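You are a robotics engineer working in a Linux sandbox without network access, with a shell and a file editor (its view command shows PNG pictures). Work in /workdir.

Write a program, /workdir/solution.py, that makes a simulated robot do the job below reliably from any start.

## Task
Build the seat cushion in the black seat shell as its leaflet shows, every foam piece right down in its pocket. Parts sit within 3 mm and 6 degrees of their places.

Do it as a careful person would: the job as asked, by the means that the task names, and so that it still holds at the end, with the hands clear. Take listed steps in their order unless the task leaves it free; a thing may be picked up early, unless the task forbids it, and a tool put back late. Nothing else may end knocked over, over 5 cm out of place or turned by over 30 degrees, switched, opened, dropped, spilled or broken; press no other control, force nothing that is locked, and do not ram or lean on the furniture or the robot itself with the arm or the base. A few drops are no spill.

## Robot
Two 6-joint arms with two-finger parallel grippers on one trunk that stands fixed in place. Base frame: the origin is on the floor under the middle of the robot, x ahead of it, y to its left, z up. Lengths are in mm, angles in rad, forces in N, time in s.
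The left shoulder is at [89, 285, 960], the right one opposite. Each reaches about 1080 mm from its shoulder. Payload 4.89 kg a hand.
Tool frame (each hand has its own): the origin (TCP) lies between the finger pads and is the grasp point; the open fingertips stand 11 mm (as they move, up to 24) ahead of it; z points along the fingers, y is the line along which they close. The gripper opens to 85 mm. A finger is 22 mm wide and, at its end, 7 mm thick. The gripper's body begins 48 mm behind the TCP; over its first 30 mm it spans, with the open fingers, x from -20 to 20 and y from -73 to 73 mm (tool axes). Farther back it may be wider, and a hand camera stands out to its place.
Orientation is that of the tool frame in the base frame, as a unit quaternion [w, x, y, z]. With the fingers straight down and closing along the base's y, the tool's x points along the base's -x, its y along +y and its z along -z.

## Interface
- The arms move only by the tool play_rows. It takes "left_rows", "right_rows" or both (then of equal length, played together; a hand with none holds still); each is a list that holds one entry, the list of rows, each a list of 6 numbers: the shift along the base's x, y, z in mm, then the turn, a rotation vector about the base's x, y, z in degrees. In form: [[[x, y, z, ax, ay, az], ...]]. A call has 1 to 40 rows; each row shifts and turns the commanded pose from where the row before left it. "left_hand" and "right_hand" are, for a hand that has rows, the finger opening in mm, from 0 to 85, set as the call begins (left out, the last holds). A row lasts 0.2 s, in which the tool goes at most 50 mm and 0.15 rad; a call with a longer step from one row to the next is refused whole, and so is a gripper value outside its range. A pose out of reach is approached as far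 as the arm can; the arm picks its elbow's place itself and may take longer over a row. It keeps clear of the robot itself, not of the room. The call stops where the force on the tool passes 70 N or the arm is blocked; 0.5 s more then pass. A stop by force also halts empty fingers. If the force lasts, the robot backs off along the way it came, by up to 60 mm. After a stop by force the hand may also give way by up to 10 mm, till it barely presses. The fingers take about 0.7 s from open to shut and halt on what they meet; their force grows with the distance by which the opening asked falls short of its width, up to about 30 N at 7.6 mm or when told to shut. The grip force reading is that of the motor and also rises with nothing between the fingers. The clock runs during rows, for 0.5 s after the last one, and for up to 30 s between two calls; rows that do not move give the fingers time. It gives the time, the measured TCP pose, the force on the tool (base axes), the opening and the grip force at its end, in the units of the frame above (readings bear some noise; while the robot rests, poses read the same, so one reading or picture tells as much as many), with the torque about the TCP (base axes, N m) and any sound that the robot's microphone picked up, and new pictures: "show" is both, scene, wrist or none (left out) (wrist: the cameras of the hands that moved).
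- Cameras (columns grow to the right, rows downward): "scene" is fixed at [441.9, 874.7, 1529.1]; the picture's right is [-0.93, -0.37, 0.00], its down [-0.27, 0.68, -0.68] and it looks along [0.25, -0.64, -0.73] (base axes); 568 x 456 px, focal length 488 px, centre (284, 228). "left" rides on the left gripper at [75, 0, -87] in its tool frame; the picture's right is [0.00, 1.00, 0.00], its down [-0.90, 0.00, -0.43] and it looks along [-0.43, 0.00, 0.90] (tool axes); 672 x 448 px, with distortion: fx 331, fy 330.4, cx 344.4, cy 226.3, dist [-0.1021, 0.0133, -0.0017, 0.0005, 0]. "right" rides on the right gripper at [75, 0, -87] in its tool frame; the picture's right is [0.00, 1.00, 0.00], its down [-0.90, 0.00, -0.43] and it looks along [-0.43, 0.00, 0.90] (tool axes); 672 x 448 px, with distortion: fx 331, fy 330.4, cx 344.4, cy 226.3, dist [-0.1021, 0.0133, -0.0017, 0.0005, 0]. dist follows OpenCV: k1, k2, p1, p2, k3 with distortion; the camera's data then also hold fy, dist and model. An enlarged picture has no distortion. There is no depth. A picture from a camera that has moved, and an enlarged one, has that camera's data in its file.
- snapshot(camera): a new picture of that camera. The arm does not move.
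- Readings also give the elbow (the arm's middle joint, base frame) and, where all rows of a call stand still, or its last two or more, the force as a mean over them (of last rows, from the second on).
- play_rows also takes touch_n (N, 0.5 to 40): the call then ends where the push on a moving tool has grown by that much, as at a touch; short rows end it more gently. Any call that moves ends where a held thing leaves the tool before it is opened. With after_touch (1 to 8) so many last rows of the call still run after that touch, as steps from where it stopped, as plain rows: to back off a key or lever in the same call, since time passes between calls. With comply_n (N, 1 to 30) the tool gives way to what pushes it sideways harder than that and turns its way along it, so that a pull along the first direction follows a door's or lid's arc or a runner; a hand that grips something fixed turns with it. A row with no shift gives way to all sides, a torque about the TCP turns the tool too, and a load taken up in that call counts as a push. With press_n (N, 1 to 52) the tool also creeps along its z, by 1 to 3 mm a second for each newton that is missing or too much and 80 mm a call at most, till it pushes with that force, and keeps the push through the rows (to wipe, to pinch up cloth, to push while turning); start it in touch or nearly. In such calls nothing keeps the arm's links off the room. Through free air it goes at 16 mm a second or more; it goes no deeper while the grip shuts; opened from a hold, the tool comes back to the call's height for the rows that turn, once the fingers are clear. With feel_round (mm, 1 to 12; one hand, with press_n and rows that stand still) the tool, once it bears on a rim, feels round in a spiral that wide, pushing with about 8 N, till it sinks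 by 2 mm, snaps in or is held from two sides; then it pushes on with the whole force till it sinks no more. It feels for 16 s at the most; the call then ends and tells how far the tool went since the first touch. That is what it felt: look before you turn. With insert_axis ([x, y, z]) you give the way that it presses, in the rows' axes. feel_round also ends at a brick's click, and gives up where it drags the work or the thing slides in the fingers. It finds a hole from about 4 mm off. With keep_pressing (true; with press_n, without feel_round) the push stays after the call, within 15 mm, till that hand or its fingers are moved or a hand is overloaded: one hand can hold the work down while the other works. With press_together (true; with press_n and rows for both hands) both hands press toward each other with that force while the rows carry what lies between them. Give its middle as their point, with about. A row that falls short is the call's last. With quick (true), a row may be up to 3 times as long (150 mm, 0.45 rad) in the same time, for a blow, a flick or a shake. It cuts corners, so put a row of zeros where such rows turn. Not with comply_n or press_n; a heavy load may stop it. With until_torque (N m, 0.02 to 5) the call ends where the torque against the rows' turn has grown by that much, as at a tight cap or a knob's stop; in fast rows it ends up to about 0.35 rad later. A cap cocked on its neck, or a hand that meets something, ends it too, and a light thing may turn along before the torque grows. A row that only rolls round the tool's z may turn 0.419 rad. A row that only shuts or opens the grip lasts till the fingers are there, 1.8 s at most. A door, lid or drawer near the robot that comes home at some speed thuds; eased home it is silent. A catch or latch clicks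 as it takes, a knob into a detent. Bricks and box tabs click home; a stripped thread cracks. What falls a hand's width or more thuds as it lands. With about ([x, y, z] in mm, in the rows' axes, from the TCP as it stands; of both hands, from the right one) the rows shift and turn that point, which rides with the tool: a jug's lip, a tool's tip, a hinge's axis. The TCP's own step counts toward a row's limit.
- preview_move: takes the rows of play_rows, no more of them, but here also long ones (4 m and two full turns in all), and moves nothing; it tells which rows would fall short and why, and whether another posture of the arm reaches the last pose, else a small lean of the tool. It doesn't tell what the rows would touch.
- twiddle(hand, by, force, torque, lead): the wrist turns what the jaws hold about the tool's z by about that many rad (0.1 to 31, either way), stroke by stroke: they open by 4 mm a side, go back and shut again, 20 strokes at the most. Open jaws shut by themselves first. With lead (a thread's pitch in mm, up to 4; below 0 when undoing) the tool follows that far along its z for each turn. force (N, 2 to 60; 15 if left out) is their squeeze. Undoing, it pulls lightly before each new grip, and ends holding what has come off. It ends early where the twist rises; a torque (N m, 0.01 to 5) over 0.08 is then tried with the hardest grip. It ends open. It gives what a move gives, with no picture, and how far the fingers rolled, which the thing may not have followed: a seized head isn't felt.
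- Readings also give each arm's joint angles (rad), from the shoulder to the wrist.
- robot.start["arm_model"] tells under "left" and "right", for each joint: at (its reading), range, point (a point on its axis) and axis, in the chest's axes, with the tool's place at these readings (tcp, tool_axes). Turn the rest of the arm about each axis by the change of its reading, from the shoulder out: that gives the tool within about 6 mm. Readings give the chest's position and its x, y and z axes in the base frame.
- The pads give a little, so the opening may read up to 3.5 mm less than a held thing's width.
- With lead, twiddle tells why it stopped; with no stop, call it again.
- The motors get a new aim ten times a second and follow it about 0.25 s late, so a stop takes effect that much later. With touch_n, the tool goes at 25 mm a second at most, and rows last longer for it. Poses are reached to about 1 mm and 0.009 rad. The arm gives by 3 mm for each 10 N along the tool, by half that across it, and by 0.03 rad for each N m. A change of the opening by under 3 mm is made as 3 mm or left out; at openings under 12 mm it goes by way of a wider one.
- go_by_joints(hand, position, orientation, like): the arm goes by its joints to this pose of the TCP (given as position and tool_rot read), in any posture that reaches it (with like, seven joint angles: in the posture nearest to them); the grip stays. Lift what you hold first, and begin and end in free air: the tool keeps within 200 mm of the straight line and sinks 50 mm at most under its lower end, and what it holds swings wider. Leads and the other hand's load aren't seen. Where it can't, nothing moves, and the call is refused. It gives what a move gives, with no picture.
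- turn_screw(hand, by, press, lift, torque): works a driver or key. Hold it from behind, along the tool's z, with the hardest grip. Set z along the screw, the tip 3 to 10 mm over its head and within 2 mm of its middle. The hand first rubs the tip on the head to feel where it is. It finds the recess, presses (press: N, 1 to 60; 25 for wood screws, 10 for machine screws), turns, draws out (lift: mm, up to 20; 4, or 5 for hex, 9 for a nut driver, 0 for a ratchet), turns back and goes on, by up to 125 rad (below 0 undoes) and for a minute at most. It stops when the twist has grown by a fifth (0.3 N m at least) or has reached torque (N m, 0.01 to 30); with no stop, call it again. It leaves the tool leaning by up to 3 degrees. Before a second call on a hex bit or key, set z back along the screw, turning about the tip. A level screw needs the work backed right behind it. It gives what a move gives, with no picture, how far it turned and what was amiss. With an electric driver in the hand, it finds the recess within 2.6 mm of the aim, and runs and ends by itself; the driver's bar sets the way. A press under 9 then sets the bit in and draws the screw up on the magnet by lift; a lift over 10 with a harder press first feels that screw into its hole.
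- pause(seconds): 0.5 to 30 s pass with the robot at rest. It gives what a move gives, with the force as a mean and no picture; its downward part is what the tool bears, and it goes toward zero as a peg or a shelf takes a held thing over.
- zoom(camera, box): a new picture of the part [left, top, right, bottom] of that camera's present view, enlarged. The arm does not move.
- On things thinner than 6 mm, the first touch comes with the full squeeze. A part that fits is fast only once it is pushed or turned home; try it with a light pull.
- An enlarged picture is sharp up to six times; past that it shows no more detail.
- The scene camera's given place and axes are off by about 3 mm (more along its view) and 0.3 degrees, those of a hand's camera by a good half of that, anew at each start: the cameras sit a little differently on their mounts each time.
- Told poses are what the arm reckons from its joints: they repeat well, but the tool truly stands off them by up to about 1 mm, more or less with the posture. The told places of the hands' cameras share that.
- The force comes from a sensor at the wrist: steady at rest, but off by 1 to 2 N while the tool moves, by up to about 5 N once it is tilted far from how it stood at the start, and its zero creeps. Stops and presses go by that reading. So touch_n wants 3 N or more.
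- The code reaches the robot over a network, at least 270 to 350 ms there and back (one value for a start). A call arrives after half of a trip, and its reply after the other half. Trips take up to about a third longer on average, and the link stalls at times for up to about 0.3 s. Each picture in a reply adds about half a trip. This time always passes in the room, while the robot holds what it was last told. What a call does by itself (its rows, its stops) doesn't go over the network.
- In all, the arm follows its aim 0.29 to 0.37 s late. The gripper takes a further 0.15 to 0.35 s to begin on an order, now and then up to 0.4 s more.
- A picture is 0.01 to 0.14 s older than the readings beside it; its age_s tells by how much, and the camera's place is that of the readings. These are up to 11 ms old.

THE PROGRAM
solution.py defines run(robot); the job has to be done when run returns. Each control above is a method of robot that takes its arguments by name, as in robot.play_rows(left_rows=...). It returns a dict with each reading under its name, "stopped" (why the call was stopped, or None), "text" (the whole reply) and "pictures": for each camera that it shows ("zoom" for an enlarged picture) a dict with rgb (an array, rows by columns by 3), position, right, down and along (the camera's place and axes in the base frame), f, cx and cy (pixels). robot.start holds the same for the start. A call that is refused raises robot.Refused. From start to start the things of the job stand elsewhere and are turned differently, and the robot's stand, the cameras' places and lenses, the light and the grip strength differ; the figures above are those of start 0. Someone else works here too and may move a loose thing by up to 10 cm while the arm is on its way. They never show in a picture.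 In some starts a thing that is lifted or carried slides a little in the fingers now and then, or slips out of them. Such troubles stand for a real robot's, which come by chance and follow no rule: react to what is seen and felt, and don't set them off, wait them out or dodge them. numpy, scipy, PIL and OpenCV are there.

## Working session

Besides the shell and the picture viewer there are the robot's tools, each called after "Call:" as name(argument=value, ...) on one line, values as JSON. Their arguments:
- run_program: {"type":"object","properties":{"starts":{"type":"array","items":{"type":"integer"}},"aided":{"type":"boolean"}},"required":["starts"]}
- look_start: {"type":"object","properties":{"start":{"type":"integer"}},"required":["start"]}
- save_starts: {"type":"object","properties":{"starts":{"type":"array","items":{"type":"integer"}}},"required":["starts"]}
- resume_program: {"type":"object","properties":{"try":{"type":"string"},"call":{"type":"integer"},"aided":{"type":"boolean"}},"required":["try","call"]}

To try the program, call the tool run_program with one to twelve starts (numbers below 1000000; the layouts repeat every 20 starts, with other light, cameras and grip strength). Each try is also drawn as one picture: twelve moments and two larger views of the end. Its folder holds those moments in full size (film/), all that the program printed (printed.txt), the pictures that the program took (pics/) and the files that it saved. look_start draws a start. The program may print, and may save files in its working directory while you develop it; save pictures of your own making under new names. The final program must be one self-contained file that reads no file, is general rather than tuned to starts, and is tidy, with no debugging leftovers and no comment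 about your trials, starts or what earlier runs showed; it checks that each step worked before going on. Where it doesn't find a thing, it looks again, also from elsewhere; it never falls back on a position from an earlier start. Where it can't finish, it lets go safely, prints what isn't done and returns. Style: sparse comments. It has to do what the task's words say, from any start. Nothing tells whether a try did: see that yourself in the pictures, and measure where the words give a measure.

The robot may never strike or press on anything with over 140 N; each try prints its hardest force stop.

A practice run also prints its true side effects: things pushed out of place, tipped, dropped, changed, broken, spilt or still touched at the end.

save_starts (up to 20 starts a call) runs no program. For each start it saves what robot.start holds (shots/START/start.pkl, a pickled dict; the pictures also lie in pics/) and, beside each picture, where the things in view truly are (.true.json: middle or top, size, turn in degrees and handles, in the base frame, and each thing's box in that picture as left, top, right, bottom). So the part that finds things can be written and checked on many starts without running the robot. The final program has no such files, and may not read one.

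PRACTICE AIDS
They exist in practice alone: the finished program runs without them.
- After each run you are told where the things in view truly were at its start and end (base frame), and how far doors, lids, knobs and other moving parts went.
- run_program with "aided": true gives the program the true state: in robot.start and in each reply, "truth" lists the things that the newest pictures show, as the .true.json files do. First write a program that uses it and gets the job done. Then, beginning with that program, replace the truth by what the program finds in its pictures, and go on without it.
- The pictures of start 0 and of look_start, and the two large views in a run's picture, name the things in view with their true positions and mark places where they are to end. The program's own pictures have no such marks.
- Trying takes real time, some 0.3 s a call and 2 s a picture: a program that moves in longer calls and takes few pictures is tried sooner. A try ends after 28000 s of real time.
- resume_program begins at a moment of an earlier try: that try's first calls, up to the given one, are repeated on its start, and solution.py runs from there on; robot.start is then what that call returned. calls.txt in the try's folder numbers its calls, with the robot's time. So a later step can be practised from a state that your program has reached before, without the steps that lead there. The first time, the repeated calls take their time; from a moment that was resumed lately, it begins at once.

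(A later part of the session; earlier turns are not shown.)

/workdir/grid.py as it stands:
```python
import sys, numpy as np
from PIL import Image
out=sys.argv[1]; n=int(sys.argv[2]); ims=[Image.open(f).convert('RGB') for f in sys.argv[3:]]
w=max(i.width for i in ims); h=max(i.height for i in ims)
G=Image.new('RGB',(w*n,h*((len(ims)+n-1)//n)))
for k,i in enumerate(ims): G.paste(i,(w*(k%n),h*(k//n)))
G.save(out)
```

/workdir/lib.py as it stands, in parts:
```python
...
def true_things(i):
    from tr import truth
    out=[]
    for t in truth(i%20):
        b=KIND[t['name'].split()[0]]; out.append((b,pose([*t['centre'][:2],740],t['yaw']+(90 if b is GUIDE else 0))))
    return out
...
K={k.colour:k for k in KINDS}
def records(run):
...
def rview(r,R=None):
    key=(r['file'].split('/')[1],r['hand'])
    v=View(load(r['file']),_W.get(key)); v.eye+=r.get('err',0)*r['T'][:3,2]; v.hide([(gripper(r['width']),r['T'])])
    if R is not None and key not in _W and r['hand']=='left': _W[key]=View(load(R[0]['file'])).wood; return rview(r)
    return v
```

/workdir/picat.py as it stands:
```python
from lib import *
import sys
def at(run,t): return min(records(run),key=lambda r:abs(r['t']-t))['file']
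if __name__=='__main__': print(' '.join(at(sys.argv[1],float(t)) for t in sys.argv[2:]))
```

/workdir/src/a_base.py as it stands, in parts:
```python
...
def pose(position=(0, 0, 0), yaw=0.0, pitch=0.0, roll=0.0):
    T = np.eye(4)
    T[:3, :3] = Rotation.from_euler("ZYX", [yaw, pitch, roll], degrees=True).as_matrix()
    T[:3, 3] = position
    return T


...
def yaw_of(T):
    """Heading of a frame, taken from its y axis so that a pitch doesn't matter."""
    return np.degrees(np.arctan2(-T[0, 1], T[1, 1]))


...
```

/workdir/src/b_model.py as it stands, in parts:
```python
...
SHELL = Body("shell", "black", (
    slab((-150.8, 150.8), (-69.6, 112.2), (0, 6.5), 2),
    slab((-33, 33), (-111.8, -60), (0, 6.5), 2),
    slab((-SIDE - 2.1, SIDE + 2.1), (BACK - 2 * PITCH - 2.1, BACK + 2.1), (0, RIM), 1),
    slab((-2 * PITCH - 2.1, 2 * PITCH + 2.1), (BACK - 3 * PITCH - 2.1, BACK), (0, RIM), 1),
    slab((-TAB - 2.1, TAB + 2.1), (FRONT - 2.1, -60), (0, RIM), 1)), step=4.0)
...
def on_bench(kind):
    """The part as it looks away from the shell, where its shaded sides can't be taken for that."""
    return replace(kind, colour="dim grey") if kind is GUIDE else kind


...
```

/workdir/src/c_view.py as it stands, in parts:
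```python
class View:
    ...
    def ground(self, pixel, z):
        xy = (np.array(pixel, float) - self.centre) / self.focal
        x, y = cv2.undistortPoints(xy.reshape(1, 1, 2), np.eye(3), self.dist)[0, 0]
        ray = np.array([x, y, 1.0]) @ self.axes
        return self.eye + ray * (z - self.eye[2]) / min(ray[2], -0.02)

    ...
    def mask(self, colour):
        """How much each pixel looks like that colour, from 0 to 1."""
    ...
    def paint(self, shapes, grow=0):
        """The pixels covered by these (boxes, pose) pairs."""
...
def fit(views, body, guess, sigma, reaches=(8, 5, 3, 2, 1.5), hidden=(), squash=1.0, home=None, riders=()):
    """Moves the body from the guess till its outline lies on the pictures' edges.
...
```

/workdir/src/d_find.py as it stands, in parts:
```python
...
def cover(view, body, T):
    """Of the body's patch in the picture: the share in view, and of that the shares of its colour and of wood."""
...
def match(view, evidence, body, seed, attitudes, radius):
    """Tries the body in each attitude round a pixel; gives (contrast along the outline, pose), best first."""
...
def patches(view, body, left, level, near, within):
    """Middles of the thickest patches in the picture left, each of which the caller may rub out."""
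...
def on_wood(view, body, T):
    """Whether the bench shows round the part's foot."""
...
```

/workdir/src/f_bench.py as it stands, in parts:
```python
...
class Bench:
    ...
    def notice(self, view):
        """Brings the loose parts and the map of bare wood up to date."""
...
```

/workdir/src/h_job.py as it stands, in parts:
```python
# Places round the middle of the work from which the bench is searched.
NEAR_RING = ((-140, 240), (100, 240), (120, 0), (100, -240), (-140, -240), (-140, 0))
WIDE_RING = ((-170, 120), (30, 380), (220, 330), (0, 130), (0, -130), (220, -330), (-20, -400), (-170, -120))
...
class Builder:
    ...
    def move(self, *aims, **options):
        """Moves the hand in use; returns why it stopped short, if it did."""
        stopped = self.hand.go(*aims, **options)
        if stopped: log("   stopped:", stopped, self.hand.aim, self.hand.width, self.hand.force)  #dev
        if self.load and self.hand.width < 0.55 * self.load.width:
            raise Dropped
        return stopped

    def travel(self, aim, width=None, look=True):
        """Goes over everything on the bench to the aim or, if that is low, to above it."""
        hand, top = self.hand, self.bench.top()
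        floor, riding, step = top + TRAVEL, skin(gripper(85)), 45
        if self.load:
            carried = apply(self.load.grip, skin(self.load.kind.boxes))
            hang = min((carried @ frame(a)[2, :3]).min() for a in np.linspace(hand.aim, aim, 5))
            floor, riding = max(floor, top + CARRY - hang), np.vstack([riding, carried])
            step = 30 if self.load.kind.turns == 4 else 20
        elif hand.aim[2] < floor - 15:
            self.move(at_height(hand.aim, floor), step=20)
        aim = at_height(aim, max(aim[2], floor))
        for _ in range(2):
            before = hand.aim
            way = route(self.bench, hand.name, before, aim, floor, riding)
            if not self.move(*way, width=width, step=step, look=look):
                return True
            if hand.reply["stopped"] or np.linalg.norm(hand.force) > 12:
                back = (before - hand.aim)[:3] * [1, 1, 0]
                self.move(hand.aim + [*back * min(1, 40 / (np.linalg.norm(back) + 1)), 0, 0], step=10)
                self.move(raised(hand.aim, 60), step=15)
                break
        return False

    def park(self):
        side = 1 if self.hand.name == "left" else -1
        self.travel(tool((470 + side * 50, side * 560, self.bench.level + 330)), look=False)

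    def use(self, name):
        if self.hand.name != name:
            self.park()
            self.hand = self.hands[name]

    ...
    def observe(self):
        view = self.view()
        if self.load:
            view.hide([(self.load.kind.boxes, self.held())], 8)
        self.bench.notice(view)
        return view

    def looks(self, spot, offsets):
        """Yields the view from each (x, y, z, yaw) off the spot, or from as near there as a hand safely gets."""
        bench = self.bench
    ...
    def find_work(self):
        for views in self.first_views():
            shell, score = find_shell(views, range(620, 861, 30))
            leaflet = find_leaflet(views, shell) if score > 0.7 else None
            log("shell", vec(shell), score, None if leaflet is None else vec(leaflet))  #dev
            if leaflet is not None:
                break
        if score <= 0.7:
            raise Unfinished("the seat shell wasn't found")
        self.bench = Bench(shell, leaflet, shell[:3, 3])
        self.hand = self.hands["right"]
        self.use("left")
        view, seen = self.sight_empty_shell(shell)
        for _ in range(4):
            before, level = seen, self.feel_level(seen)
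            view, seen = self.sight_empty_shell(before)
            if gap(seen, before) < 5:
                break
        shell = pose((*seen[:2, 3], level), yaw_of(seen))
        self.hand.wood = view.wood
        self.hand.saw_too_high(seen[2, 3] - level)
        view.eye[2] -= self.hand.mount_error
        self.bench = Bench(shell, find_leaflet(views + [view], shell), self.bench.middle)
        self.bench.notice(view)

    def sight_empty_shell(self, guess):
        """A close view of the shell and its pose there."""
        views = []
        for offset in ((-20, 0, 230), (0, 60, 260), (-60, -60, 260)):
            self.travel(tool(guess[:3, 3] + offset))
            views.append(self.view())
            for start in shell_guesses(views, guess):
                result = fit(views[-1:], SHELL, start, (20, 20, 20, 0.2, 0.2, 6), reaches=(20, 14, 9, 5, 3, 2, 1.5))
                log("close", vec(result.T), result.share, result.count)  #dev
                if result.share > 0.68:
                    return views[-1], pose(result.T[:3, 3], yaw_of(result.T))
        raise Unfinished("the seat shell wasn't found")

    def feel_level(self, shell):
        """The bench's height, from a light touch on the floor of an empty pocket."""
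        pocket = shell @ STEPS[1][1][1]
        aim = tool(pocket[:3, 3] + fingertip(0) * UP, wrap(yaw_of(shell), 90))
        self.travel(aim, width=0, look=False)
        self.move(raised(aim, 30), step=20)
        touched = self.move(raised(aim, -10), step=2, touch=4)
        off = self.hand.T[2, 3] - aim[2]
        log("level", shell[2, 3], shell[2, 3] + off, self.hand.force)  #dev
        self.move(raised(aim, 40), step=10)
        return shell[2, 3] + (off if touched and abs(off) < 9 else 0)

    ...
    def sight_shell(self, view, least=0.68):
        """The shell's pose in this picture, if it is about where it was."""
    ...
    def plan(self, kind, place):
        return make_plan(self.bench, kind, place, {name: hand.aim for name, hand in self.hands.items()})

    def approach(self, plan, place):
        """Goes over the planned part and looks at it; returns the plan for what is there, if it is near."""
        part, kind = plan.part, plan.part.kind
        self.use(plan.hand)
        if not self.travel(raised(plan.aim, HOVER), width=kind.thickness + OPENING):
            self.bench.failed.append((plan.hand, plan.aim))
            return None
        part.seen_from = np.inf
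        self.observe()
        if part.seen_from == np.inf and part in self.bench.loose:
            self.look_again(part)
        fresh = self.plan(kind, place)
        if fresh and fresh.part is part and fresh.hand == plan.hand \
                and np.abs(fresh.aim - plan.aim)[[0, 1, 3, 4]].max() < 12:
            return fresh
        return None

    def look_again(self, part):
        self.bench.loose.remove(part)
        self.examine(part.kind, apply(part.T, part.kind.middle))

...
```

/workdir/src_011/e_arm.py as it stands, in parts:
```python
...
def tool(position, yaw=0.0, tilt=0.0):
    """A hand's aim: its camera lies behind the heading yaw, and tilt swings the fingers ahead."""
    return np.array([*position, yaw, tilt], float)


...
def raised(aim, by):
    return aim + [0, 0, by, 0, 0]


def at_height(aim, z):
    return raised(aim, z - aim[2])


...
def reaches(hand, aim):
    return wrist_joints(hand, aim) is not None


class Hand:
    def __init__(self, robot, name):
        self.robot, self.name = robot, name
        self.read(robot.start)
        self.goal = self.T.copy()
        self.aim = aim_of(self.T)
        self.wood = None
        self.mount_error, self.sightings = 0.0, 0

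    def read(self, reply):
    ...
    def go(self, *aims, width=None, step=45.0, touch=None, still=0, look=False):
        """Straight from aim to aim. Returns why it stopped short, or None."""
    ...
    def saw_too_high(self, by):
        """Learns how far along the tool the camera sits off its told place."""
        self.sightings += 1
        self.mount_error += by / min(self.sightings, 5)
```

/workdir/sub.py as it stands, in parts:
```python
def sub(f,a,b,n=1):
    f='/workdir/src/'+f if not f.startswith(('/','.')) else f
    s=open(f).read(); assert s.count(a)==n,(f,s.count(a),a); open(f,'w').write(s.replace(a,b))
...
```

```bash
cd /workdir && python grid.py view/a.png 2 $(python picat.py runs/017_start235 329.5 333.5 336.5 342.1); cat t16.py
```

```text
from lib import *
import sys
run='runs/'+sys.argv[1]; t0,t1=float(sys.argv[2]),float(sys.argv[3]); kind=K[sys.argv[4]]; at=np.array([float(sys.argv[5]),float(sys.argv[6]),740])
R=records(run)
for r in R:
    if t0<=r['t']<=t1 and r['who']=='observe':
        v=rview(r,R); known=[(K[c].boxes,r['shell']@p) for c,p in r['seated']]
        ev=v.mask(kind.colour)*v.open; left=ev*(1-v.paint(known,4)); out=[]
        att=[pose((0,0,740),y) for y in np.arange(0,360/kind.turns,12)]
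        px=v.project(at+[0,0,40])
        for seed in patches(v,kind,left,740,r['shell'][:3,3],650):
            if np.hypot(*(v.ground(seed,780)-at)[:2])>90: continue
            s,T=match(v,ev,kind,seed,att,48)[0]
            res=fit([v],kind,T,(20,20,1.5,0,0,20),reaches=(10,7,5,3,2)); seen,filled,_=cover(v,kind,res.T)
            out.append(f'[s{s:.2f} {res.T[:2,3].round()} y{yaw_of(res.T):.0f} sh{res.share:.2f} seen{seen:.2f} f{filled:.2f} w{on_wood(v,kind,res.T)}]')
            if len(out)>1: break
        print(round(r['t']),r['file'][-13:],v.eye.round(),px.round(),*out)
```

View /workdir/view/a.png

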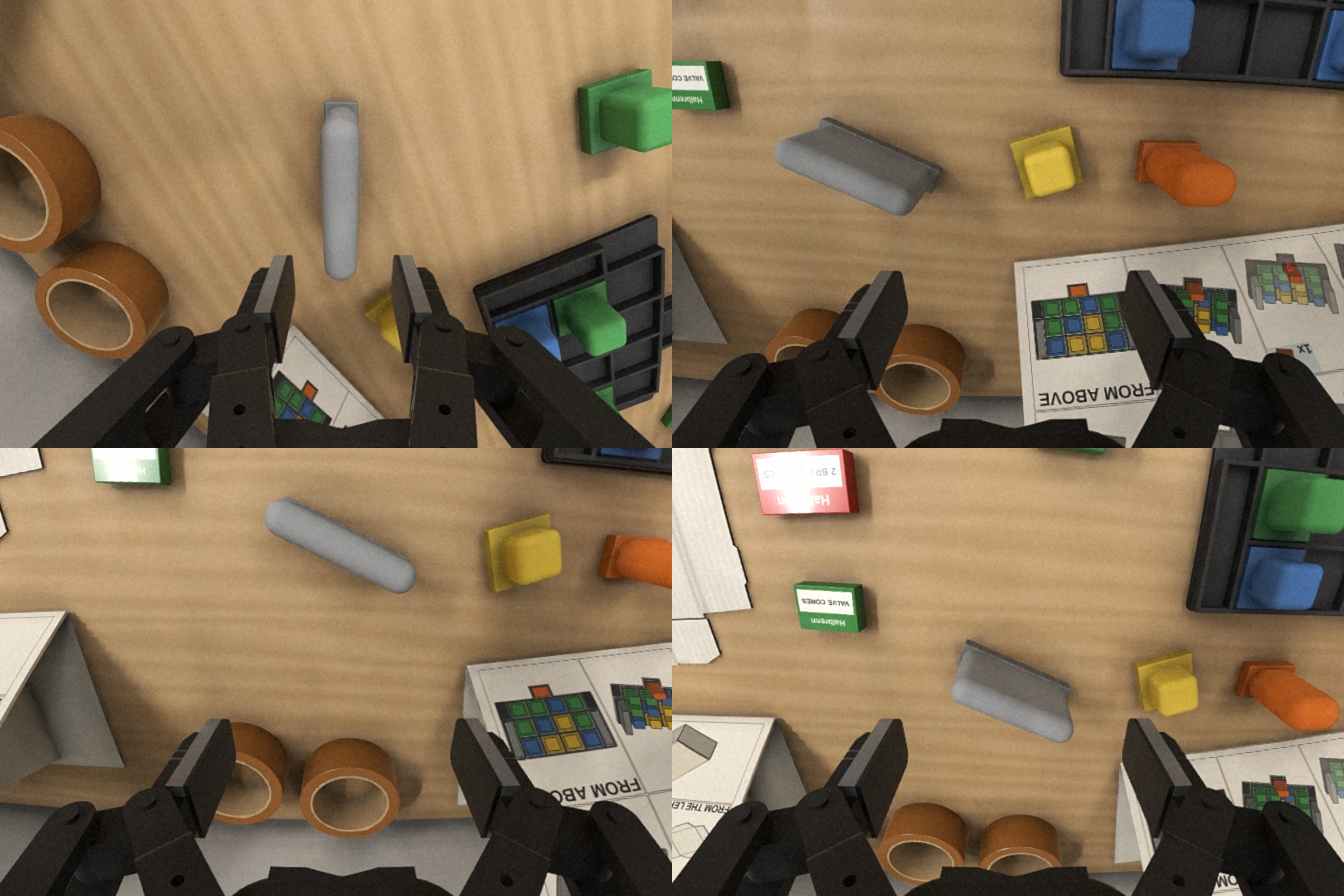

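```bash
cd /workdir && cat src/c_view.py | sed -n 1,289p; cat lib.py
```

```text
class View:
    """A picture with its camera, its colours taken relative to the bench's wood."""

    def __init__(self, picture, wood=None):
        self.rgb = cv2.GaussianBlur(picture["rgb"].astype(np.float32), (0, 0), 0.7)
        self.height, self.width = self.rgb.shape[:2]
        self.eye = np.array(picture["position"], float)
        self.axes = np.array([picture[k] for k in ("right", "down", "along")], float)
        self.focal = np.array([picture["f"], picture.get("fy", picture["f"])])
        self.centre = np.array([picture["cx"], picture["cy"]]) - 0.5
        self.dist = np.array(picture.get("dist", np.zeros(5)), float)
        self.open = np.ones(self.rgb.shape[:2], np.uint8)
        self.masks = {}
        soft = cv2.GaussianBlur(self.rgb, (0, 0), 0.7) + 3
        chroma = np.log(soft[..., ::2] / soft[..., 1:2])
        self.wood = self.wood_colour(soft, chroma, wood)
        self.chroma = chroma - np.log(self.wood[::2] / self.wood[1])
        self.light = soft[..., 1] / self.wood[1]

    @staticmethod
    def wood_colour(soft, chroma, hint):
        soft, chroma = soft[::3, ::3].reshape(-1, 3), chroma[::3, ::3].reshape(-1, 2)
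        middle = np.array(WOOD if hint is None else np.log(hint[::2] / hint[1]))
        for radius in (0.17, 0.12, 0.09) if hint is None else (0.09,):
            near = (np.linalg.norm(chroma - middle, axis=1) < radius) & (soft[:, 1] > 45)
            if near.sum() < 200:
                return np.exp([middle[0], 0, middle[1]]) * 100
            middle = np.median(chroma[near], axis=0)
        return np.exp([middle[0], 0, middle[1]]) * np.median(soft[near, 1])

    def flat(self, points):
        local = (np.asarray(points, float) - self.eye) @ self.axes.T
        return local[..., :2] / np.maximum(local[..., 2:], 1e-3)

    def project(self, points):
        xy = self.flat(points)
        k1, k2, p1, p2, k3 = self.dist
        x, y = xy[..., 0], xy[..., 1]
        r2 = np.minimum(x * x + y * y, 2.5)
        g = 1 + r2 * (k1 + r2 * (k2 + r2 * k3))
        skew = np.stack([2 * p1 * x * y + p2 * (r2 + 2 * x * x), 2 * p2 * x * y + p1 * (r2 + 2 * y * y)], -1)
        bent = xy * g[..., None] + np.clip(skew, -0.05, 0.05)
        return np.clip(bent * self.focal + self.centre, -5000, 5000)

    def ground(self, pixel, z):
        xy = (np.array(pixel, float) - self.centre) / self.focal
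        x, y = cv2.undistortPoints(xy.reshape(1, 1, 2), np.eye(3), self.dist)[0, 0]
        ray = np.array([x, y, 1.0]) @ self.axes
        return self.eye + ray * (z - self.eye[2]) / min(ray[2], -0.02)

    def scale(self, point):
        """Pixels to the mm at that point."""
        return self.focal[0] / max((point - self.eye) @ self.axes[2], 20.0)

    @staticmethod
    def sample(image, pixels):
        pixels = np.asarray(pixels, np.float32)
        if pixels.ndim == 2:
            return View.sample(image, pixels[None])[0]
        return cv2.remap(image, pixels[..., 0], pixels[..., 1], cv2.INTER_LINEAR)

    def mask(self, colour):
        """How much each pixel looks like that colour, from 0 to 1."""
        if colour not in self.masks:
            hue, tolerance, darkest, lightest = COLOURS[colour]
            hue = np.array(hue, np.float32)
            vivid = np.clip(self.chroma @ hue / (hue @ hue + 1e-9), 0.85, 1.5) if hue @ hue > 0.3 else 1.0
            off = np.hypot(self.chroma[..., 0] - vivid * hue[0], self.chroma[..., 1] - vivid * hue[1])
            m = np.clip(0.5 + (tolerance - off) / 0.12, 0, 1)
            if colour == "black":
                m = np.maximum(m, self.light < 0.17)
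            m = m * np.clip(0.5 + np.minimum(self.light - darkest, lightest - self.light) / 0.14, 0, 1)
            self.masks[colour] = m.astype(np.float32)
        return self.masks[colour]

    def paint(self, shapes, grow=0):
        """The pixels covered by these (boxes, pose) pairs."""
        image = np.zeros((self.height, self.width), np.uint8)
        for boxes, T in shapes:
            for box in boxes:
                rim = apply(T, box_outline(self, box, T))
                if ((rim - self.eye) @ self.axes[2]).min() > 5:
                    cv2.fillPoly(image, [np.round(self.project(subdivide(rim, 10.0)[0]) * 8).astype(np.int32)], 1, shift=3)
        return cv2.dilate(image, np.ones((2 * grow + 1,) * 2, np.uint8)) if grow else image

    def hide(self, shapes, grow=3):
        self.open = self.open & (1 - self.paint(shapes, grow))

    def visible(self, pixels, allowed=None):
        allowed = self.open if allowed is None else allowed
        u, v = np.round(pixels).astype(int).T
        inside = (u > 2) & (v > 2) & (u < self.width - 3) & (v < self.height - 3)
        return inside & (allowed[v.clip(0, self.height - 1), u.clip(0, self.width - 1)] > 0)


def box_outline(view, box, T):
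    """The polygon, in the body's frame, along which the box's outline is seen."""
    points = box.corners(box.radius)
    if box.radius:
        ray = apply(inverse(T), view.eye) - points
        far = np.linalg.norm(ray, axis=1, keepdims=True)
        ray /= far
        u = np.cross(ray, [0.36, 0.48, 0.8])
        u /= np.linalg.norm(u, axis=1, keepdims=True)
        angles = np.linspace(0, 2 * np.pi, 28 if box.radius > 3 else 8, endpoint=False)[:, None, None]
        lift = np.minimum(box.radius / far, 0.9)
        ring = np.sqrt(1 - lift ** 2) * (np.cos(angles) * u + np.sin(angles) * np.cross(ray, u)) + lift * ray
        points = (points + box.radius * ring).reshape(-1, 3)
    flat = np.clip(view.flat(apply(T, points)), -50, 50).astype(np.float32)
    return points[cv2.convexHull(flat, returnPoints=False)[:, 0]]


def subdivide(polygon, step):
    """Evenly spaced points (and the corners, for coarse steps) on a polygon, with its direction there."""
    closed = np.vstack([polygon, polygon[:1]])
    sides = np.diff(closed, axis=0)
    lengths = np.linalg.norm(sides, axis=1) + 1e-9
    ends = np.concatenate([[0], np.cumsum(lengths)])
    at = np.arange(step / 2, ends[-1], step)
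    if step >= 10:
        at = np.sort(np.concatenate([at, ends[:-1]]))
    k = np.clip(np.searchsorted(ends, at, "right") - 1, 0, len(sides) - 1)
    along = sides[k] / lengths[k, None]
    return closed[k] + along * (at - ends[k])[:, None], along


def outline(view, boxes, T, step):
    """Points of the body's outline in its own frame, their pixels and the outward normals there."""
    rims = [box_outline(view, box, T) for box in boxes]
    flats = [view.flat(apply(T, rim)) for rim in rims]
    points, along = [], []
    for i, rim in enumerate(rims):
        p, a = subdivide(rim, step)
        xy = view.flat(apply(T, p))
        keep = np.ones(len(p), bool)
        for other in flats[:i] + flats[i + 1:]:
            side = np.roll(other, -1, 0) - other
            side /= np.linalg.norm(side, axis=1, keepdims=True) + 1e-12
            rel = xy[:, None] - other
            keep &= (side[:, 0] * rel[..., 1] - side[:, 1] * rel[..., 0]).min(1) < -0.15 / view.focal[0]
        points.append(p[keep])
        along.append(a[keep])
    return with_normals(view, T, np.vstack(points), np.vstack(along))


def with_normals(view, T, points, along):
    pixels = view.project(apply(T, points))
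    tangent = view.project(apply(T, points + 0.5 * along)) - pixels
    tangent /= np.linalg.norm(tangent, axis=1, keepdims=True) + 1e-9
    return points, pixels, np.stack([tangent[:, 1], -tangent[:, 0]], 1)


def peak(score, offsets):
    """Where each row is highest, to a fraction of a step, and how high."""
    rows = np.arange(len(score))
    k = score[:, 1:-1].argmax(1) + 1
    a, b, c = score[rows, k - 1], score[rows, k], score[rows, k + 1]
    fraction = np.clip(0.5 * (c - a) / np.maximum(2 * b - a - c, 1e-6), -0.5, 0.5)
    return offsets[k] + fraction * (offsets[1] - offsets[0]), k


def outline_edges(view, body, T, reach, allowed):
    """For outline points: (point, found pixel, normal, weight), searched within reach mm."""
    scale = view.scale(T[:3, 3])
    points, pixels, normals = outline(view, body.boxes, T, float(np.clip(3.5 / scale, body.step, 9.0)))
    seen = view.visible(pixels, allowed)
    points, pixels, normals = points[seen], pixels[seen], normals[seen]
    if not len(points):
        return points, pixels, normals, np.zeros(0)
    span = max(reach * scale, 2.0)
    offsets = np.arange(-np.ceil(span) - 4, np.ceil(span) + 4.1, 0.5)
    probes = pixels[:, None] + offsets[:, None] * normals[:, None]
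    rgb, inside = view.sample(view.rgb, probes), view.sample(view.mask(body.colour), probes)
    outside = view.sample(view.mask("wood"), probes) if body in (SHELL, LEAFLET) else 1 - inside
    inner = (inside[:, 1:-15] + inside[:, 4:-12]) / 2
    outer = (outside[:, 15:-1] + outside[:, 12:-4]) / 2
    if body.colour.endswith("grey"):
        light = view.sample(view.light, probes)
        outer = np.maximum(outer, np.clip((light[:, 3:-13] / (light[:, 13:-3] + 0.01) - 1.15) / 0.3, 0, 1))
    slope = np.linalg.norm(rgb[:, 9:-7] - rgb[:, 7:-9], axis=2)
    offsets, step = offsets[8:-8], inner * outer
    gate = np.minimum(1, 2 * cv2.dilate(step, np.ones((1, 3))))
    at, k = peak(slope * gate * np.exp(-0.3 * (offsets / span) ** 2), offsets)
    found = pixels + at[:, None] * normals
    rows = np.arange(len(k))
    weight = (step[rows, k] > 0.3) * np.clip(slope[rows, k] / 5 - 0.3, 0, 1) * view.visible(found, allowed)
    return points, found, normals, weight


def rib_lines(view, T, reach, allowed):
    """The same for the middles of the shell's ribs, which are lighter than their flanks."""
    seen = np.all([view.visible(view.project(apply(T, RIB_POINTS + d * np.cross(RIB_ALONG, UP))), allowed)
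                   for d in (-4, 0, 4)], axis=0)
    points, along = RIB_POINTS[seen], RIB_ALONG[seen]
    if len(points) < 4:
        return points[:0], np.zeros((0, 2)), np.zeros((0, 2)), np.zeros(0)
    across = np.cross(along, UP)
    offsets = np.arange(-np.ceil(reach) - 3, np.ceil(reach) + 3.1, 0.25)
    strip = points[:, None] + offsets[:, None] * across[:, None]
    level = np.log(view.rgb.mean(2) + 8)
    profile = np.mean([view.sample(level, view.project(apply(T, strip + d * along[:, None])))
                       for d in np.linspace(-2.5, 2.5, 7)], axis=0)
    rise = profile[:, 7:-17] - profile[:, 1:-23]
    fall = profile[:, 17:-7] - profile[:, 23:-1]
    score = np.sqrt(np.maximum(rise, 0) * np.maximum(fall, 0))
    at, k = peak(score, offsets[12:-12])
    middles = points + at[:, None] * across
    dark = np.ones(len(points), bool)
    for d in (-3, 0, 3):
        pixels = view.project(apply(T, middles + d * across))
        dark &= (view.sample(view.mask("black"), pixels) > 0.5) & view.visible(pixels, allowed)
    normals = with_normals(view, T, points, along)[2]
    weight = dark * np.clip(score[np.arange(len(k)), k] / 0.08 - 0.3, 0, 1) * 0.6
    return points, view.project(apply(T, middles)), normals, weight


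@dataclass
class Fit:
    T: np.ndarray
    share: float        # of the outline in view that lies on edges
    count: int
    spread: np.ndarray  # standard errors along and about the body's axes


def rider_edges(view, riders, T, reach, allowed):
    """Edges of the parts that stand in the shell, in the shell's frame, and the pixels that they leave open."""
    groups = []
    for kind, place in sorted(riders, key=lambda r: np.hypot(*(apply(T, r[1][:3, 3]) - view.eye)[:2])):
        if reach <= 3:
            points, found, normals, weight = outline_edges(view, sunk(kind), T @ place, reach, allowed)
            groups.append((view, apply(place, points), found, normals, 0.25 * weight))
        allowed = allowed & (1 - view.paint([(sunk(kind).boxes, T @ place)], 1))
    return groups, allowed


def fit(views, body, guess, sigma, reaches=(8, 5, 3, 2, 1.5), hidden=(), squash=1.0, home=None, riders=()):
    """Moves the body from the guess till its outline lies on the pictures' edges.

    sigma says how far it may stray from home (the guess, if not given) along and about its axes.
    """
    sigma = np.array(sigma, float) * np.repeat([1, np.pi / 180], 3)
    free = np.flatnonzero(sigma)
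    home = guess if home is None else home
    pivot = np.array([0, 0, body.grip])
    S = np.diag([1, squash, 1, 1])

    def place(x):
        D = np.eye(4)
        D[:3, :3] = cv2.Rodrigues(x[3:])[0]
        D[:3, 3] = x[:3] + pivot - D[:3, :3] @ pivot
        return home @ D

    start = inverse(home) @ guess
    x = np.concatenate([apply(start, pivot) - pivot, Rotation.from_matrix(start[:3, :3]).as_rotvec()])
    allowed = [v.open & (1 - v.paint(hidden, 2)) if len(hidden) else v.open for v in views]
    spread = np.full(6, np.inf)
    for reach in reaches:
        T = place(x) @ S
        groups = []
        for view, free_pixels in zip(views, allowed):
            more, free_pixels = rider_edges(view, riders, T, reach, free_pixels)
            groups += more + [(view, *outline_edges(view, body, T, reach, free_pixels))]
            if body is SHELL and reach <= 3 and view.scale(T[:3, 3]) > 0.9:
                groups.append((view, *rib_lines(view, T, reach, free_pixels)))
        weight = np.concatenate([g[4] for g in groups])
        if weight.sum() < 6:
            return Fit(place(x), 0.0, 0, spread)
        pixel = np.concatenate([np.full(len(g[4]), g[0].scale(T[:3, 3])) for g in groups])

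        def errors(x):
            T = place(x) @ S
            return np.concatenate([((v.project(apply(T, p)) - q) * n).sum(1) for v, p, q, n, _ in groups])

        e = errors(x)
        nudges = np.diag(np.repeat([0.05, 0.001], 3))[free]
        J = np.stack([(errors(x + d) - e) / d.sum() for d in nudges], 1)
        soft = np.maximum(0.7, 0.3 * reach * pixel)
        move = np.zeros(len(free))
        for _ in range(4):
            w = weight / (1 + ((e + J @ move) / soft) ** 2) ** 2 / EDGE_NOISE ** 2
            H = J.T @ (J * w[:, None]) + np.diag(sigma[free] ** -2)
            move = -np.linalg.solve(H, J.T @ (w * e) + x[free] / sigma[free] ** 2)
        x[free] += move
        spread = np.zeros(6)
        spread[free] = np.sqrt(np.diag(np.linalg.inv(H)))
    good = (weight > 0.1) & (np.abs(e + J @ move) < np.maximum(1.0, (1.2 if body is SHELL else 0.6) * pixel))
    return Fit(place(x), float(good.mean()), int(good.sum()), spread * np.repeat([1, 180 / np.pi], 3))


import glob
exec(''.join(open(f).read() for f in sorted(glob.glob('/workdir/src/*.py'))))
import json,re
from PIL import Image
def load(path):
    d=json.load(open(path[:-4]+'.json')); d['rgb']=np.array(Image.open(path).convert('RGB')); return d
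KIND={'yellow':YELLOW,'blue':BLUE,'green':GREEN,'grey':GUIDE,'orange':POMMEL,'black':SHELL}
def true_things(i):
    from tr import truth
    out=[]
    for t in truth(i%20):
        b=KIND[t['name'].split()[0]]; out.append((b,pose([*t['centre'][:2],740],t['yaw']+(90 if b is GUIDE else 0))))
    return out
def draw(v,items,k=1,gain=1.5):
    im=cv2.resize(np.clip(v.rgb*gain,0,255).astype(np.uint8),None,fx=k,fy=k,interpolation=cv2.INTER_CUBIC)
    for b,T,*c in items:
        for p in outline(v,b.boxes,T,3.)[1]: cv2.circle(im,tuple(np.round((p+.5)*k-.5).astype(int).tolist()),0 if k<2 else 1,c[0] if c else (255,0,255),-1)
    return im
np.set_printoptions(precision=2,suppress=True,linewidth=200)
def log(*a): print(*a)
def vec(T): return np.r_[T[:3, 3], Rotation.from_matrix(T[:3, :3]).as_rotvec(degrees=True)]
import pickle
K={k.colour:k for k in KINDS}
def records(run):
    R=pickle.load(open(run+'/rec.pkl','rb'))
    files=sorted(glob.glob(run+'/pics/*.png'),key=lambda f:int(f.split('/')[-1].split('_')[0]))[3:]
    eyes=[np.array(json.load(open(f[:-4]+'.json'))['position']) for f in files]; k=0
    for r in R:
        while np.abs(eyes[k]-r['eye']).max()>0.06: k+=1
        while k+1<len(files) and np.abs(eyes[k+1]-r['eye']).max()<0.06 and not any(np.abs(q['eye']-r['eye']).max()<0.06 and q is not r for q in R): k+=1
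        r['file']=files[k]; k=min(k+1,len(files)-1)
    return R
_W={}
def rview(r,R=None):
    key=(r['file'].split('/')[1],r['hand'])
    v=View(load(r['file']),_W.get(key)); v.eye+=r.get('err',0)*r['T'][:3,2]; v.hide([(gripper(r['width']),r['T'])])
    if R is not None and key not in _W and r['hand']=='left': _W[key]=View(load(R[0]['file'])).wood; return rview(r)
    return v
```

```bash
cd /workdir && cat > t20.py <<'E'
from lib import *
import sys
run='runs/'+sys.argv[1]; R=records(run); r=min(R,key=lambda r:abs(r['t']-float(sys.argv[2]))); kind=K[sys.argv[3]]; at=np.array([float(sys.argv[4]),float(sys.argv[5]),740])
print('err',r['err'],[ (q['hand'],round(q['t']),round(q['err'],1)) for q in R if q['hand']==r['hand']][:40])
level=r['shell'][2,3]
for de in (0,-2,-4,2):
    v=rview(r,R); v.eye+=de*r['T'][:3,2]
    body=on_bench(kind); known=[(K[c].boxes,r['shell']@p) for c,p in r['seated']]
    left=v.mask(kind.colour)*v.open
    ev=np.maximum(left, v.mask(body.colour)*v.open*(1-v.paint([(SHELL.boxes,r['shell'])],4))); left=left*(1-v.paint(known,4))
    att=[pose((0,0,level),y) for y in np.arange(0,360/kind.turns,12)]
    n=0
    for seed in patches(v,body,left,level,r['shell'][:3,3],650):
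        n+=1
        if np.hypot(*(v.ground(seed,780)-at)[:2])>90: continue
        s,T=match(v,ev,body,seed,att,48)[0]
        res=fit([v],body,T,(20,20,1.5,0,0,20),reaches=(10,7,5,3,2)); seen,filled,_=cover(v,body,res.T)
        print(de,n,seed,f'[s{s:.2f} {T[:2,3].round()} y{yaw_of(T):.0f} -> {res.T[:3,3].round(1)} y{yaw_of(res.T):.0f} sh{res.share:.2f} seen{seen:.2f} f{filled:.2f} w{on_wood(v,body,res.T)}]')
E
python t20.py 017_start235 329.5 grey 803 -146
```

```text
err 0.0 [('right', 330, 0.0), ('right', 334, 0.0), ('right', 336, 0.0), ('right', 340, 0.0), ('right', 342, 0.0), ('right', 348, 0.0), ('right', 351, 0.0), ('right', 354, 0.0), ('right', 358, 0.0), ('right', 360, 0.0), ('right', 366, 0.0), ('right', 370, 0.0), ('right', 373, 0.0), ('right', 376, 0.0), ('right', 379, 0.0), ('right', 385, 0.0), ('right', 388, 0.0), ('right', 392, 0.0), ('right', 395, 0.0), ('right', 398, 0.0), ('right', 403, 0.0), ('right', 407, 0.0), ('right', 410, 0.0), ('right', 413, 0.0), ('right', 415, 0.0), ('right', 421, 0.0), ('right', 425, 0.0), ('right', 428, 0.0), ('right', 431, 0.0), ('right', 434, 0.0), ('right', 439, 0.0), ('right', 443, 0.0), ('right', 446, 0.0), ('right', 449, 0.0), ('right', 452, 0.0), ('right', 458, 0.0), ('right', 462, 0.0), ('right', 465, 0.0), ('right', 468, 0.0), ('right', 471, 0.0)]
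0 2 [340. 137.] [s0.68 [ 803. -150.] y60 -> [ 805.2 -144.1  736.5] y64 sh0.53 seen1.00 f1.00 wTrue]
0 4 [340. 189.] [s0.68 [ 805. -145.] y60 -> [ 805.2 -144.1  736.7] y64 sh0.56 seen1.00 f1.00 wTrue]
0 6 [340. 233.] [s0.72 [ 804. -147.] y60 -> [ 805.2 -144.1  736.6] y64 sh0.60 seen1.00 f1.00 wTrue]
0 9 [343. 268.] [s0.60 [ 813. -129.] y60 -> [ 811.5 -131.   739. ] y64 sh0.41 seen1.00 f0.97 wTrue]
-2 2 [340. 137.] [s0.71 [ 805. -144.] y60 -> [ 805.4 -144.   736.4] y64 sh0.68 seen1.00 f1.00 wTrue]
-2 4 [340. 189.] [s0.70 [ 804. -147.] y60 -> [ 805.3 -144.   736.4] y64 sh0.68 seen1.00 f1.00 wTrue]
-2 6 [340. 233.] [s0.72 [ 804. -146.] y60 -> [ 805.4 -144.   735.9] y64 sh0.73 seen1.00 f1.00 wTrue]
-2 9 [343. 268.] [s0.60 [ 813. -128.] y60 -> [ 811.6 -130.9  739.1] y64 sh0.45 seen1.00 f0.98 wTrue]
-4 2 [340. 137.] [s0.73 [ 804. -146.] y60 -> [ 805.5 -143.9  736.8] y64 sh0.76 seen1.00 f1.00 wTrue]
-4 4 [340. 189.] [s0.73 [ 804. -146.] y60 -> [ 805.5 -143.9  736.8] y64 sh0.77 seen1.00 f1.00 wTrue]
-4 6 [340. 233.] [s0.73 [ 805. -145.] y60 -> [ 805.5 -143.9  736.8] y64 sh0.77 seen1.00 f1.00 wTrue]
-4 9 [343. 268.] [s0.59 [ 814. -127.] y60 -> [ 811.9 -130.4  739.1] y64 sh0.49 seen1.00 f0.98 wTrue]
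2 2 [340. 137.] [s0.67 [ 802. -150.] y60 -> [ 805.  -144.3  738. ] y64 sh0.41 seen1.00 f1.00 wTrue]
2 4 [340. 189.] [s0.68 [ 807. -147.] y60 -> [ 805.1 -144.4  737.8] y64 sh0.44 seen1.00 f1.00 wTrue]
2 6 [340. 233.] [s0.73 [ 803. -148.] y60 -> [ 805.1 -144.4  738.3] y64 sh0.43 seen1.00 f1.00 wTrue]
2 9 [343. 268.] [s0.60 [ 812. -130.] y60 -> [ 811.5 -130.5  739.4] y65 sh0.35 seen1.00 f0.97 wTrue]
```

```bash
cd /workdir && ls shots | head -30 | tr '\n' ' '; ls shots/3 shots/3/pics; python grid.py view/a.png 3 shots/{1,3,6,10,15,18}/pics/*scene.png; cat tr.py; python - <<'E'
from lib import *
for i in range(20):
    print(i,[T[:2,3].round().tolist() for b,T in true_things(i) if b is SHELL],end='; ')
E
```

```text
0 1 10 11 12 13 14 15 16 17 18 19 2 3 4 5 6 7 8 9 shots/3:
pics
start.pkl

shots/3/pics:
000_left.json
000_left.png
000_left.true.json
000_right.json
000_right.png
000_right.true.json
000_scene.json
000_scene.png
000_scene.true.json
import json, numpy as np
def truth(i):
    T={}
    for c in ['scene','left','right']:
        for t in json.load(open(f'/workdir/shots/{i}/pics/000_{c}.true.json'))['things']:
            T[(t['name'],tuple(t['centre']))]=t
    return list(T.values())
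0 [[720.0, 219.0]]; 1 [[579.0, 160.0]]; 2 [[579.0, 160.0]]; 3 [[729.0, 160.0]]; 4 [[445.0, 97.0]]; 5 [[471.0, 111.0]]; 6 [[511.0, 113.0]]; 7 [[711.0, 183.0]]; 8 [[726.0, 156.0]]; 9 [[626.0, 177.0]]; 10 [[479.0, 110.0]]; 11 [[517.0, 205.0]]; 12 [[589.0, 223.0]]; 13 [[535.0, 208.0]]; 14 [[629.0, 210.0]]; 15 [[629.0, 160.0]]; 16 [[438.0, 136.0]]; 17 [[629.0, 260.0]]; 18 [[579.0, 260.0]]; 19 [[536.0, 236.0]]; 
```

View /workdir/view/a.png

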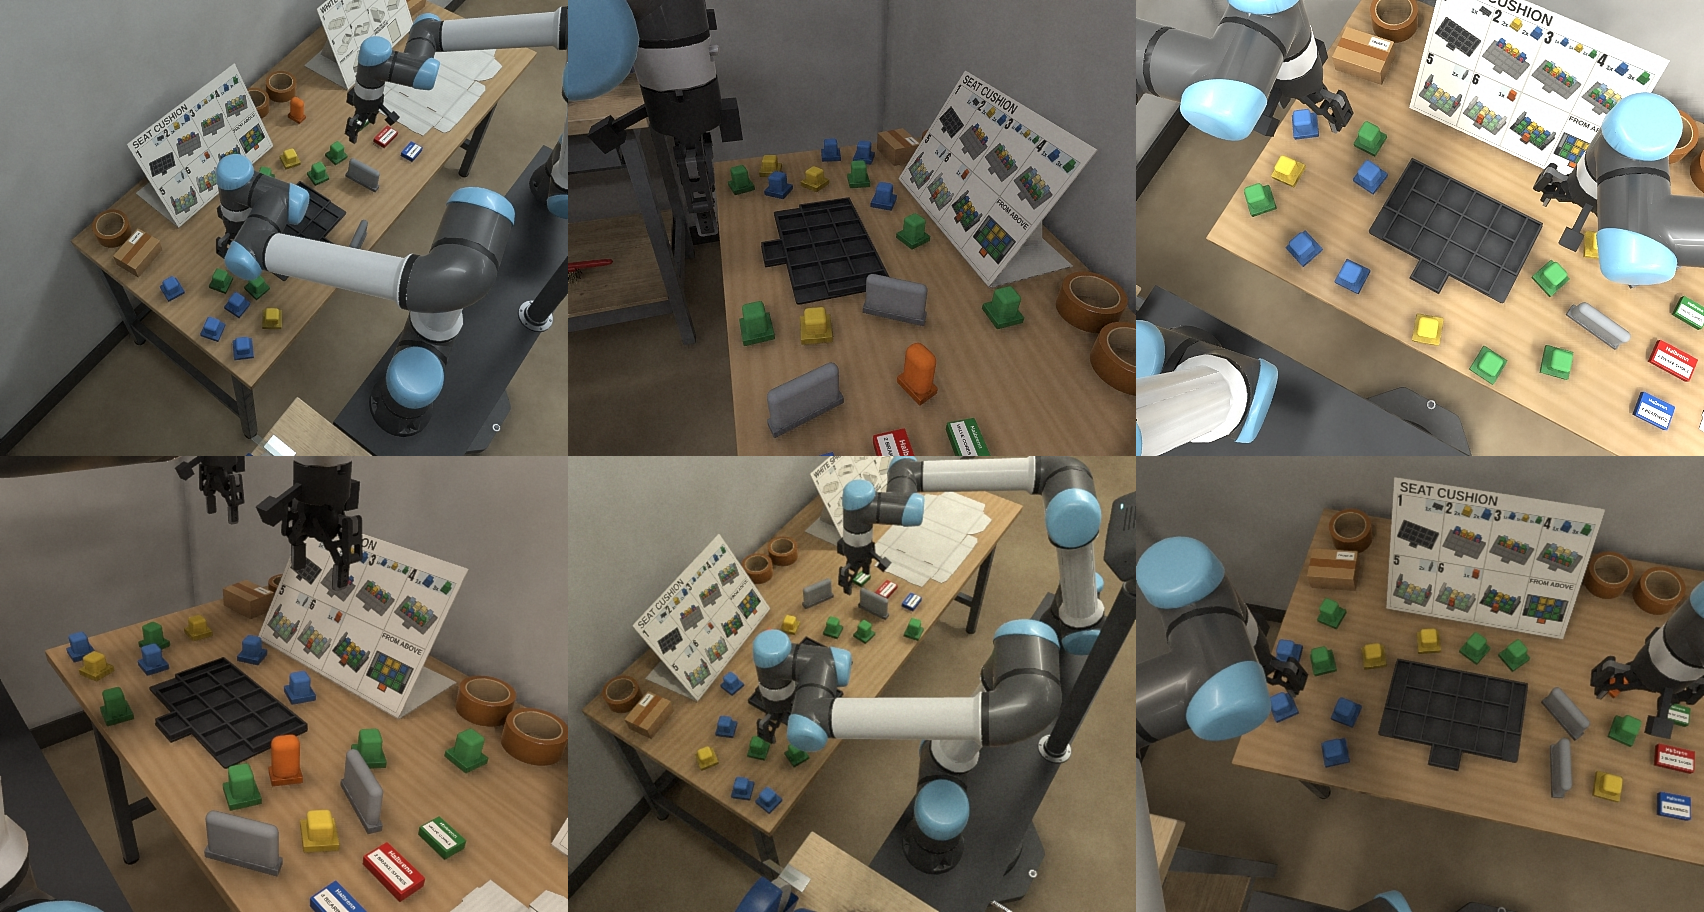

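```bash
cd /workdir && cat sub.py && python - <<'E'
from sub import *
f='src/h_job.py'
sub(f,'''        self.hand = self.hands["right"]
        self.use("left")
        view, seen = self.sight_empty_shell(shell)
''','''        self.use("right")
        _, seen_by_right = self.sight_empty_shell(shell)
        self.use("left")
        view, seen = self.sight_empty_shell(seen_by_right)
''')
sub(f,'''        self.hand.saw_too_high(seen[2, 3] - level)
''','''        self.hand.saw_too_high(seen[2, 3] - level)
        self.hands["right"].saw_too_high(seen_by_right[2, 3] - level)
''')
sub(f,'''        if part.seen_from == np.inf and part in self.bench.loose:
            self.look_again(part)
''','''        if part.seen_from == np.inf and part in self.bench.loose:
            self.bench.failed.append((plan.hand, plan.aim))
            self.look_again(part)
''')
sub(f,'''                self.move(raised(hand.aim, 60), step=15)
                break
        return False
''','''                self.move(raised(hand.aim, 60), step=15)
                break
            for other in self.hands.values():
                if other is not hand and np.hypot(*(other.aim - hand.aim)[:2]) < 350:
                    other.go(at_height(other.aim, self.bench.level + 520))
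        return False
''')
E
grep -n "_hand\b\|def use" src/h_job.py | head; python - <<'E'
from lib import *
for i in range(20):
    T=[T for b,T in true_things(i) if b is SHELL][0]
    print(i,[int(reaches('right',tool(T[:3,3]+o))) for o in ((-20, 0, 230), (0, 60, 260), (-60, -60, 260),(50,70,230))],end='; ')
E
```

```text
def sub(f,a,b,n=1):
    f='/workdir/src/'+f if not f.startswith(('/','.')) else f
    s=open(f).read(); assert s.count(a)==n,(f,s.count(a),a); open(f,'w').write(s.replace(a,b))
def between(f,a,b,new):
    f='/workdir/src/'+f; s=open(f).read(); i=s.index(a); j=s.index(b,i) if b else len(s); open(f,'w').write(s[:i]+new+s[j:])
63:    def use(self, name):
257:    def confirm(self, kind, place, *at_hand):
261:        for view in itertools.chain(at_hand, self.looks(spot, [(0, 0, 100, yaw) for yaw in (-50, 50)])):
0 [0, 0, 1, 0]; 1 [1, 1, 1, 1]; 2 [1, 1, 1, 1]; 3 [1, 0, 1, 0]; 4 [1, 1, 1, 1]; 5 [1, 1, 1, 1]; 6 [1, 1, 1, 1]; 7 [0, 0, 1, 0]; 8 [1, 0, 1, 0]; 9 [1, 0, 1, 0]; 10 [1, 1, 1, 1]; 11 [1, 1, 1, 1]; 12 [1, 0, 1, 0]; 13 [1, 1, 1, 0]; 14 [1, 0, 1, 0]; 15 [1, 1, 1, 0]; 16 [1, 1, 1, 1]; 17 [0, 0, 1, 0]; 18 [1, 0, 1, 0]; 19 [1, 1, 1, 0]; Traceback (most recent call last):
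  File "<stdin>", line 3, in <module>
  File "/workdir/sub.py", line 3, in sub
    s=open(f).read(); assert s.count(a)==n,(f,s.count(a),a); open(f,'w').write(s.replace(a,b))
      ~~~~^^^
FileNotFoundError: [Errno 2] No such file or directory: '/workdir/src/src/h_job.py'
```

```bash
cd /workdir && python - <<'E'
from sub import *
f='h_job.py'
sub(f,'''        if part.seen_from == np.inf and part in self.bench.loose:
            self.look_again(part)
''','''        if part.seen_from == np.inf and part in self.bench.loose:
            self.bench.failed.append((plan.hand, plan.aim))
            self.look_again(part)
''')
sub(f,'''                self.move(raised(hand.aim, 60), step=15)
                break
        return False
''','''                self.move(raised(hand.aim, 60), step=15)
                break
            for other in self.hands.values():
                if other is not hand and np.hypot(*(other.aim - hand.aim)[:2]) < 350:
                    other.go(at_height(other.aim, self.bench.level + 520))
        return False
''')
sub(f,'''        for offset in ((-20, 0, 230), (0, 60, 260), (-60, -60, 260)):
            self.travel(tool(guess[:3, 3] + offset))
''','''        for offset in OVER_SHELL:
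            self.travel(drawn_in(self.hand.name, tool(guess[:3, 3] + offset)))
''')
sub(f,'''    def feel_level(self, shell):
''','''    def check_camera(self, name):
        """Shows the shell to this hand's camera, which learns its own place from that."""
        self.use(name)
        for offset in OVER_SHELL:
            self.travel(drawn_in(name, tool(self.bench.shell[:3, 3] + offset)))
            if self.sight_shell(self.observe()) is not None:
                break

    def feel_level(self, shell):
''')
sub(f,'''        self.bench.notice(view)

    def sight_empty_shell''','''        self.bench.notice(view)
        self.check_camera("right")
        self.use("left")

    def sight_empty_shell''')
sub(f,'''# Places round the middle of the work from which the bench is searched.
''','''# Places round the middle of the work from which the shell is sighted and the bench is searched.
OVER_SHELL = ((-20, 0, 230), (0, 60, 260), (-60, -60, 260))
''')
sub('e_arm.py','''class Hand:
''','''def drawn_in(hand, aim):
    """The aim or, if that is too far, the nearest one on the way from there toward the hand's shoulder."""
    near = np.array([400, 300 if hand == "left" else -300, *aim[2:]])
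    return next((a for a in np.linspace(aim, near, 25) if reaches(hand, a)), near)


class Hand:
''')
E
./build.sh; cat summ.py | head -30; cat ev.py
```

```text
1807 solution.py
import sys,glob,re
for r in sorted(glob.glob(f'runs/{sys.argv[1]}*')):
    L=open(r+'/log.txt').read().split('\n'); t=0; ev=[]
    for l in L:
        if l.startswith('  pic'): t=round(float(l.split()[2]))
        if l.startswith(('DROP','SKIP','refind','!')): ev.append(f'{t}:'+re.sub(r'\s+',' ',l)[:60])
        if 'stopped' in l and 'touch' not in l and 'left the tool' not in l: ev.append(f'{t}:'+l.strip()[:70])
    c=lambda s:sum(l.startswith(s) for l in L)
    print(r[5:],'plans',c('plan'),'shut',c('   shut'),'depth',c('   depth'),'down',c('   set down'),'|','; '.join(ev))
import sys,glob,re
for r in sorted(glob.glob(f'runs/{sys.argv[1]}*')):
    t=0; print('==',r); lo,hi=(float(sys.argv[2]),float(sys.argv[3])) if len(sys.argv)>3 else (0,1e9)
    for l in open(r+'/log.txt'):
        if l.startswith('  pic'): t=round(float(l.split()[2]))
        if lo<=t<=hi and (l.startswith(('DROP','refind','!FAULT','!rescue','level','   lying','   hover','!doubt')) or 'False' in l and 'seat' in l or 'stopped' in l and 'touch' not in l and 'left the tool' not in l or len(sys.argv)>4):
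            print(t,re.sub(r'(\.\d)\d+',r'\1',re.sub(r'\s+',' ',l.replace('np.float64','').replace('array','')))[:170])
```

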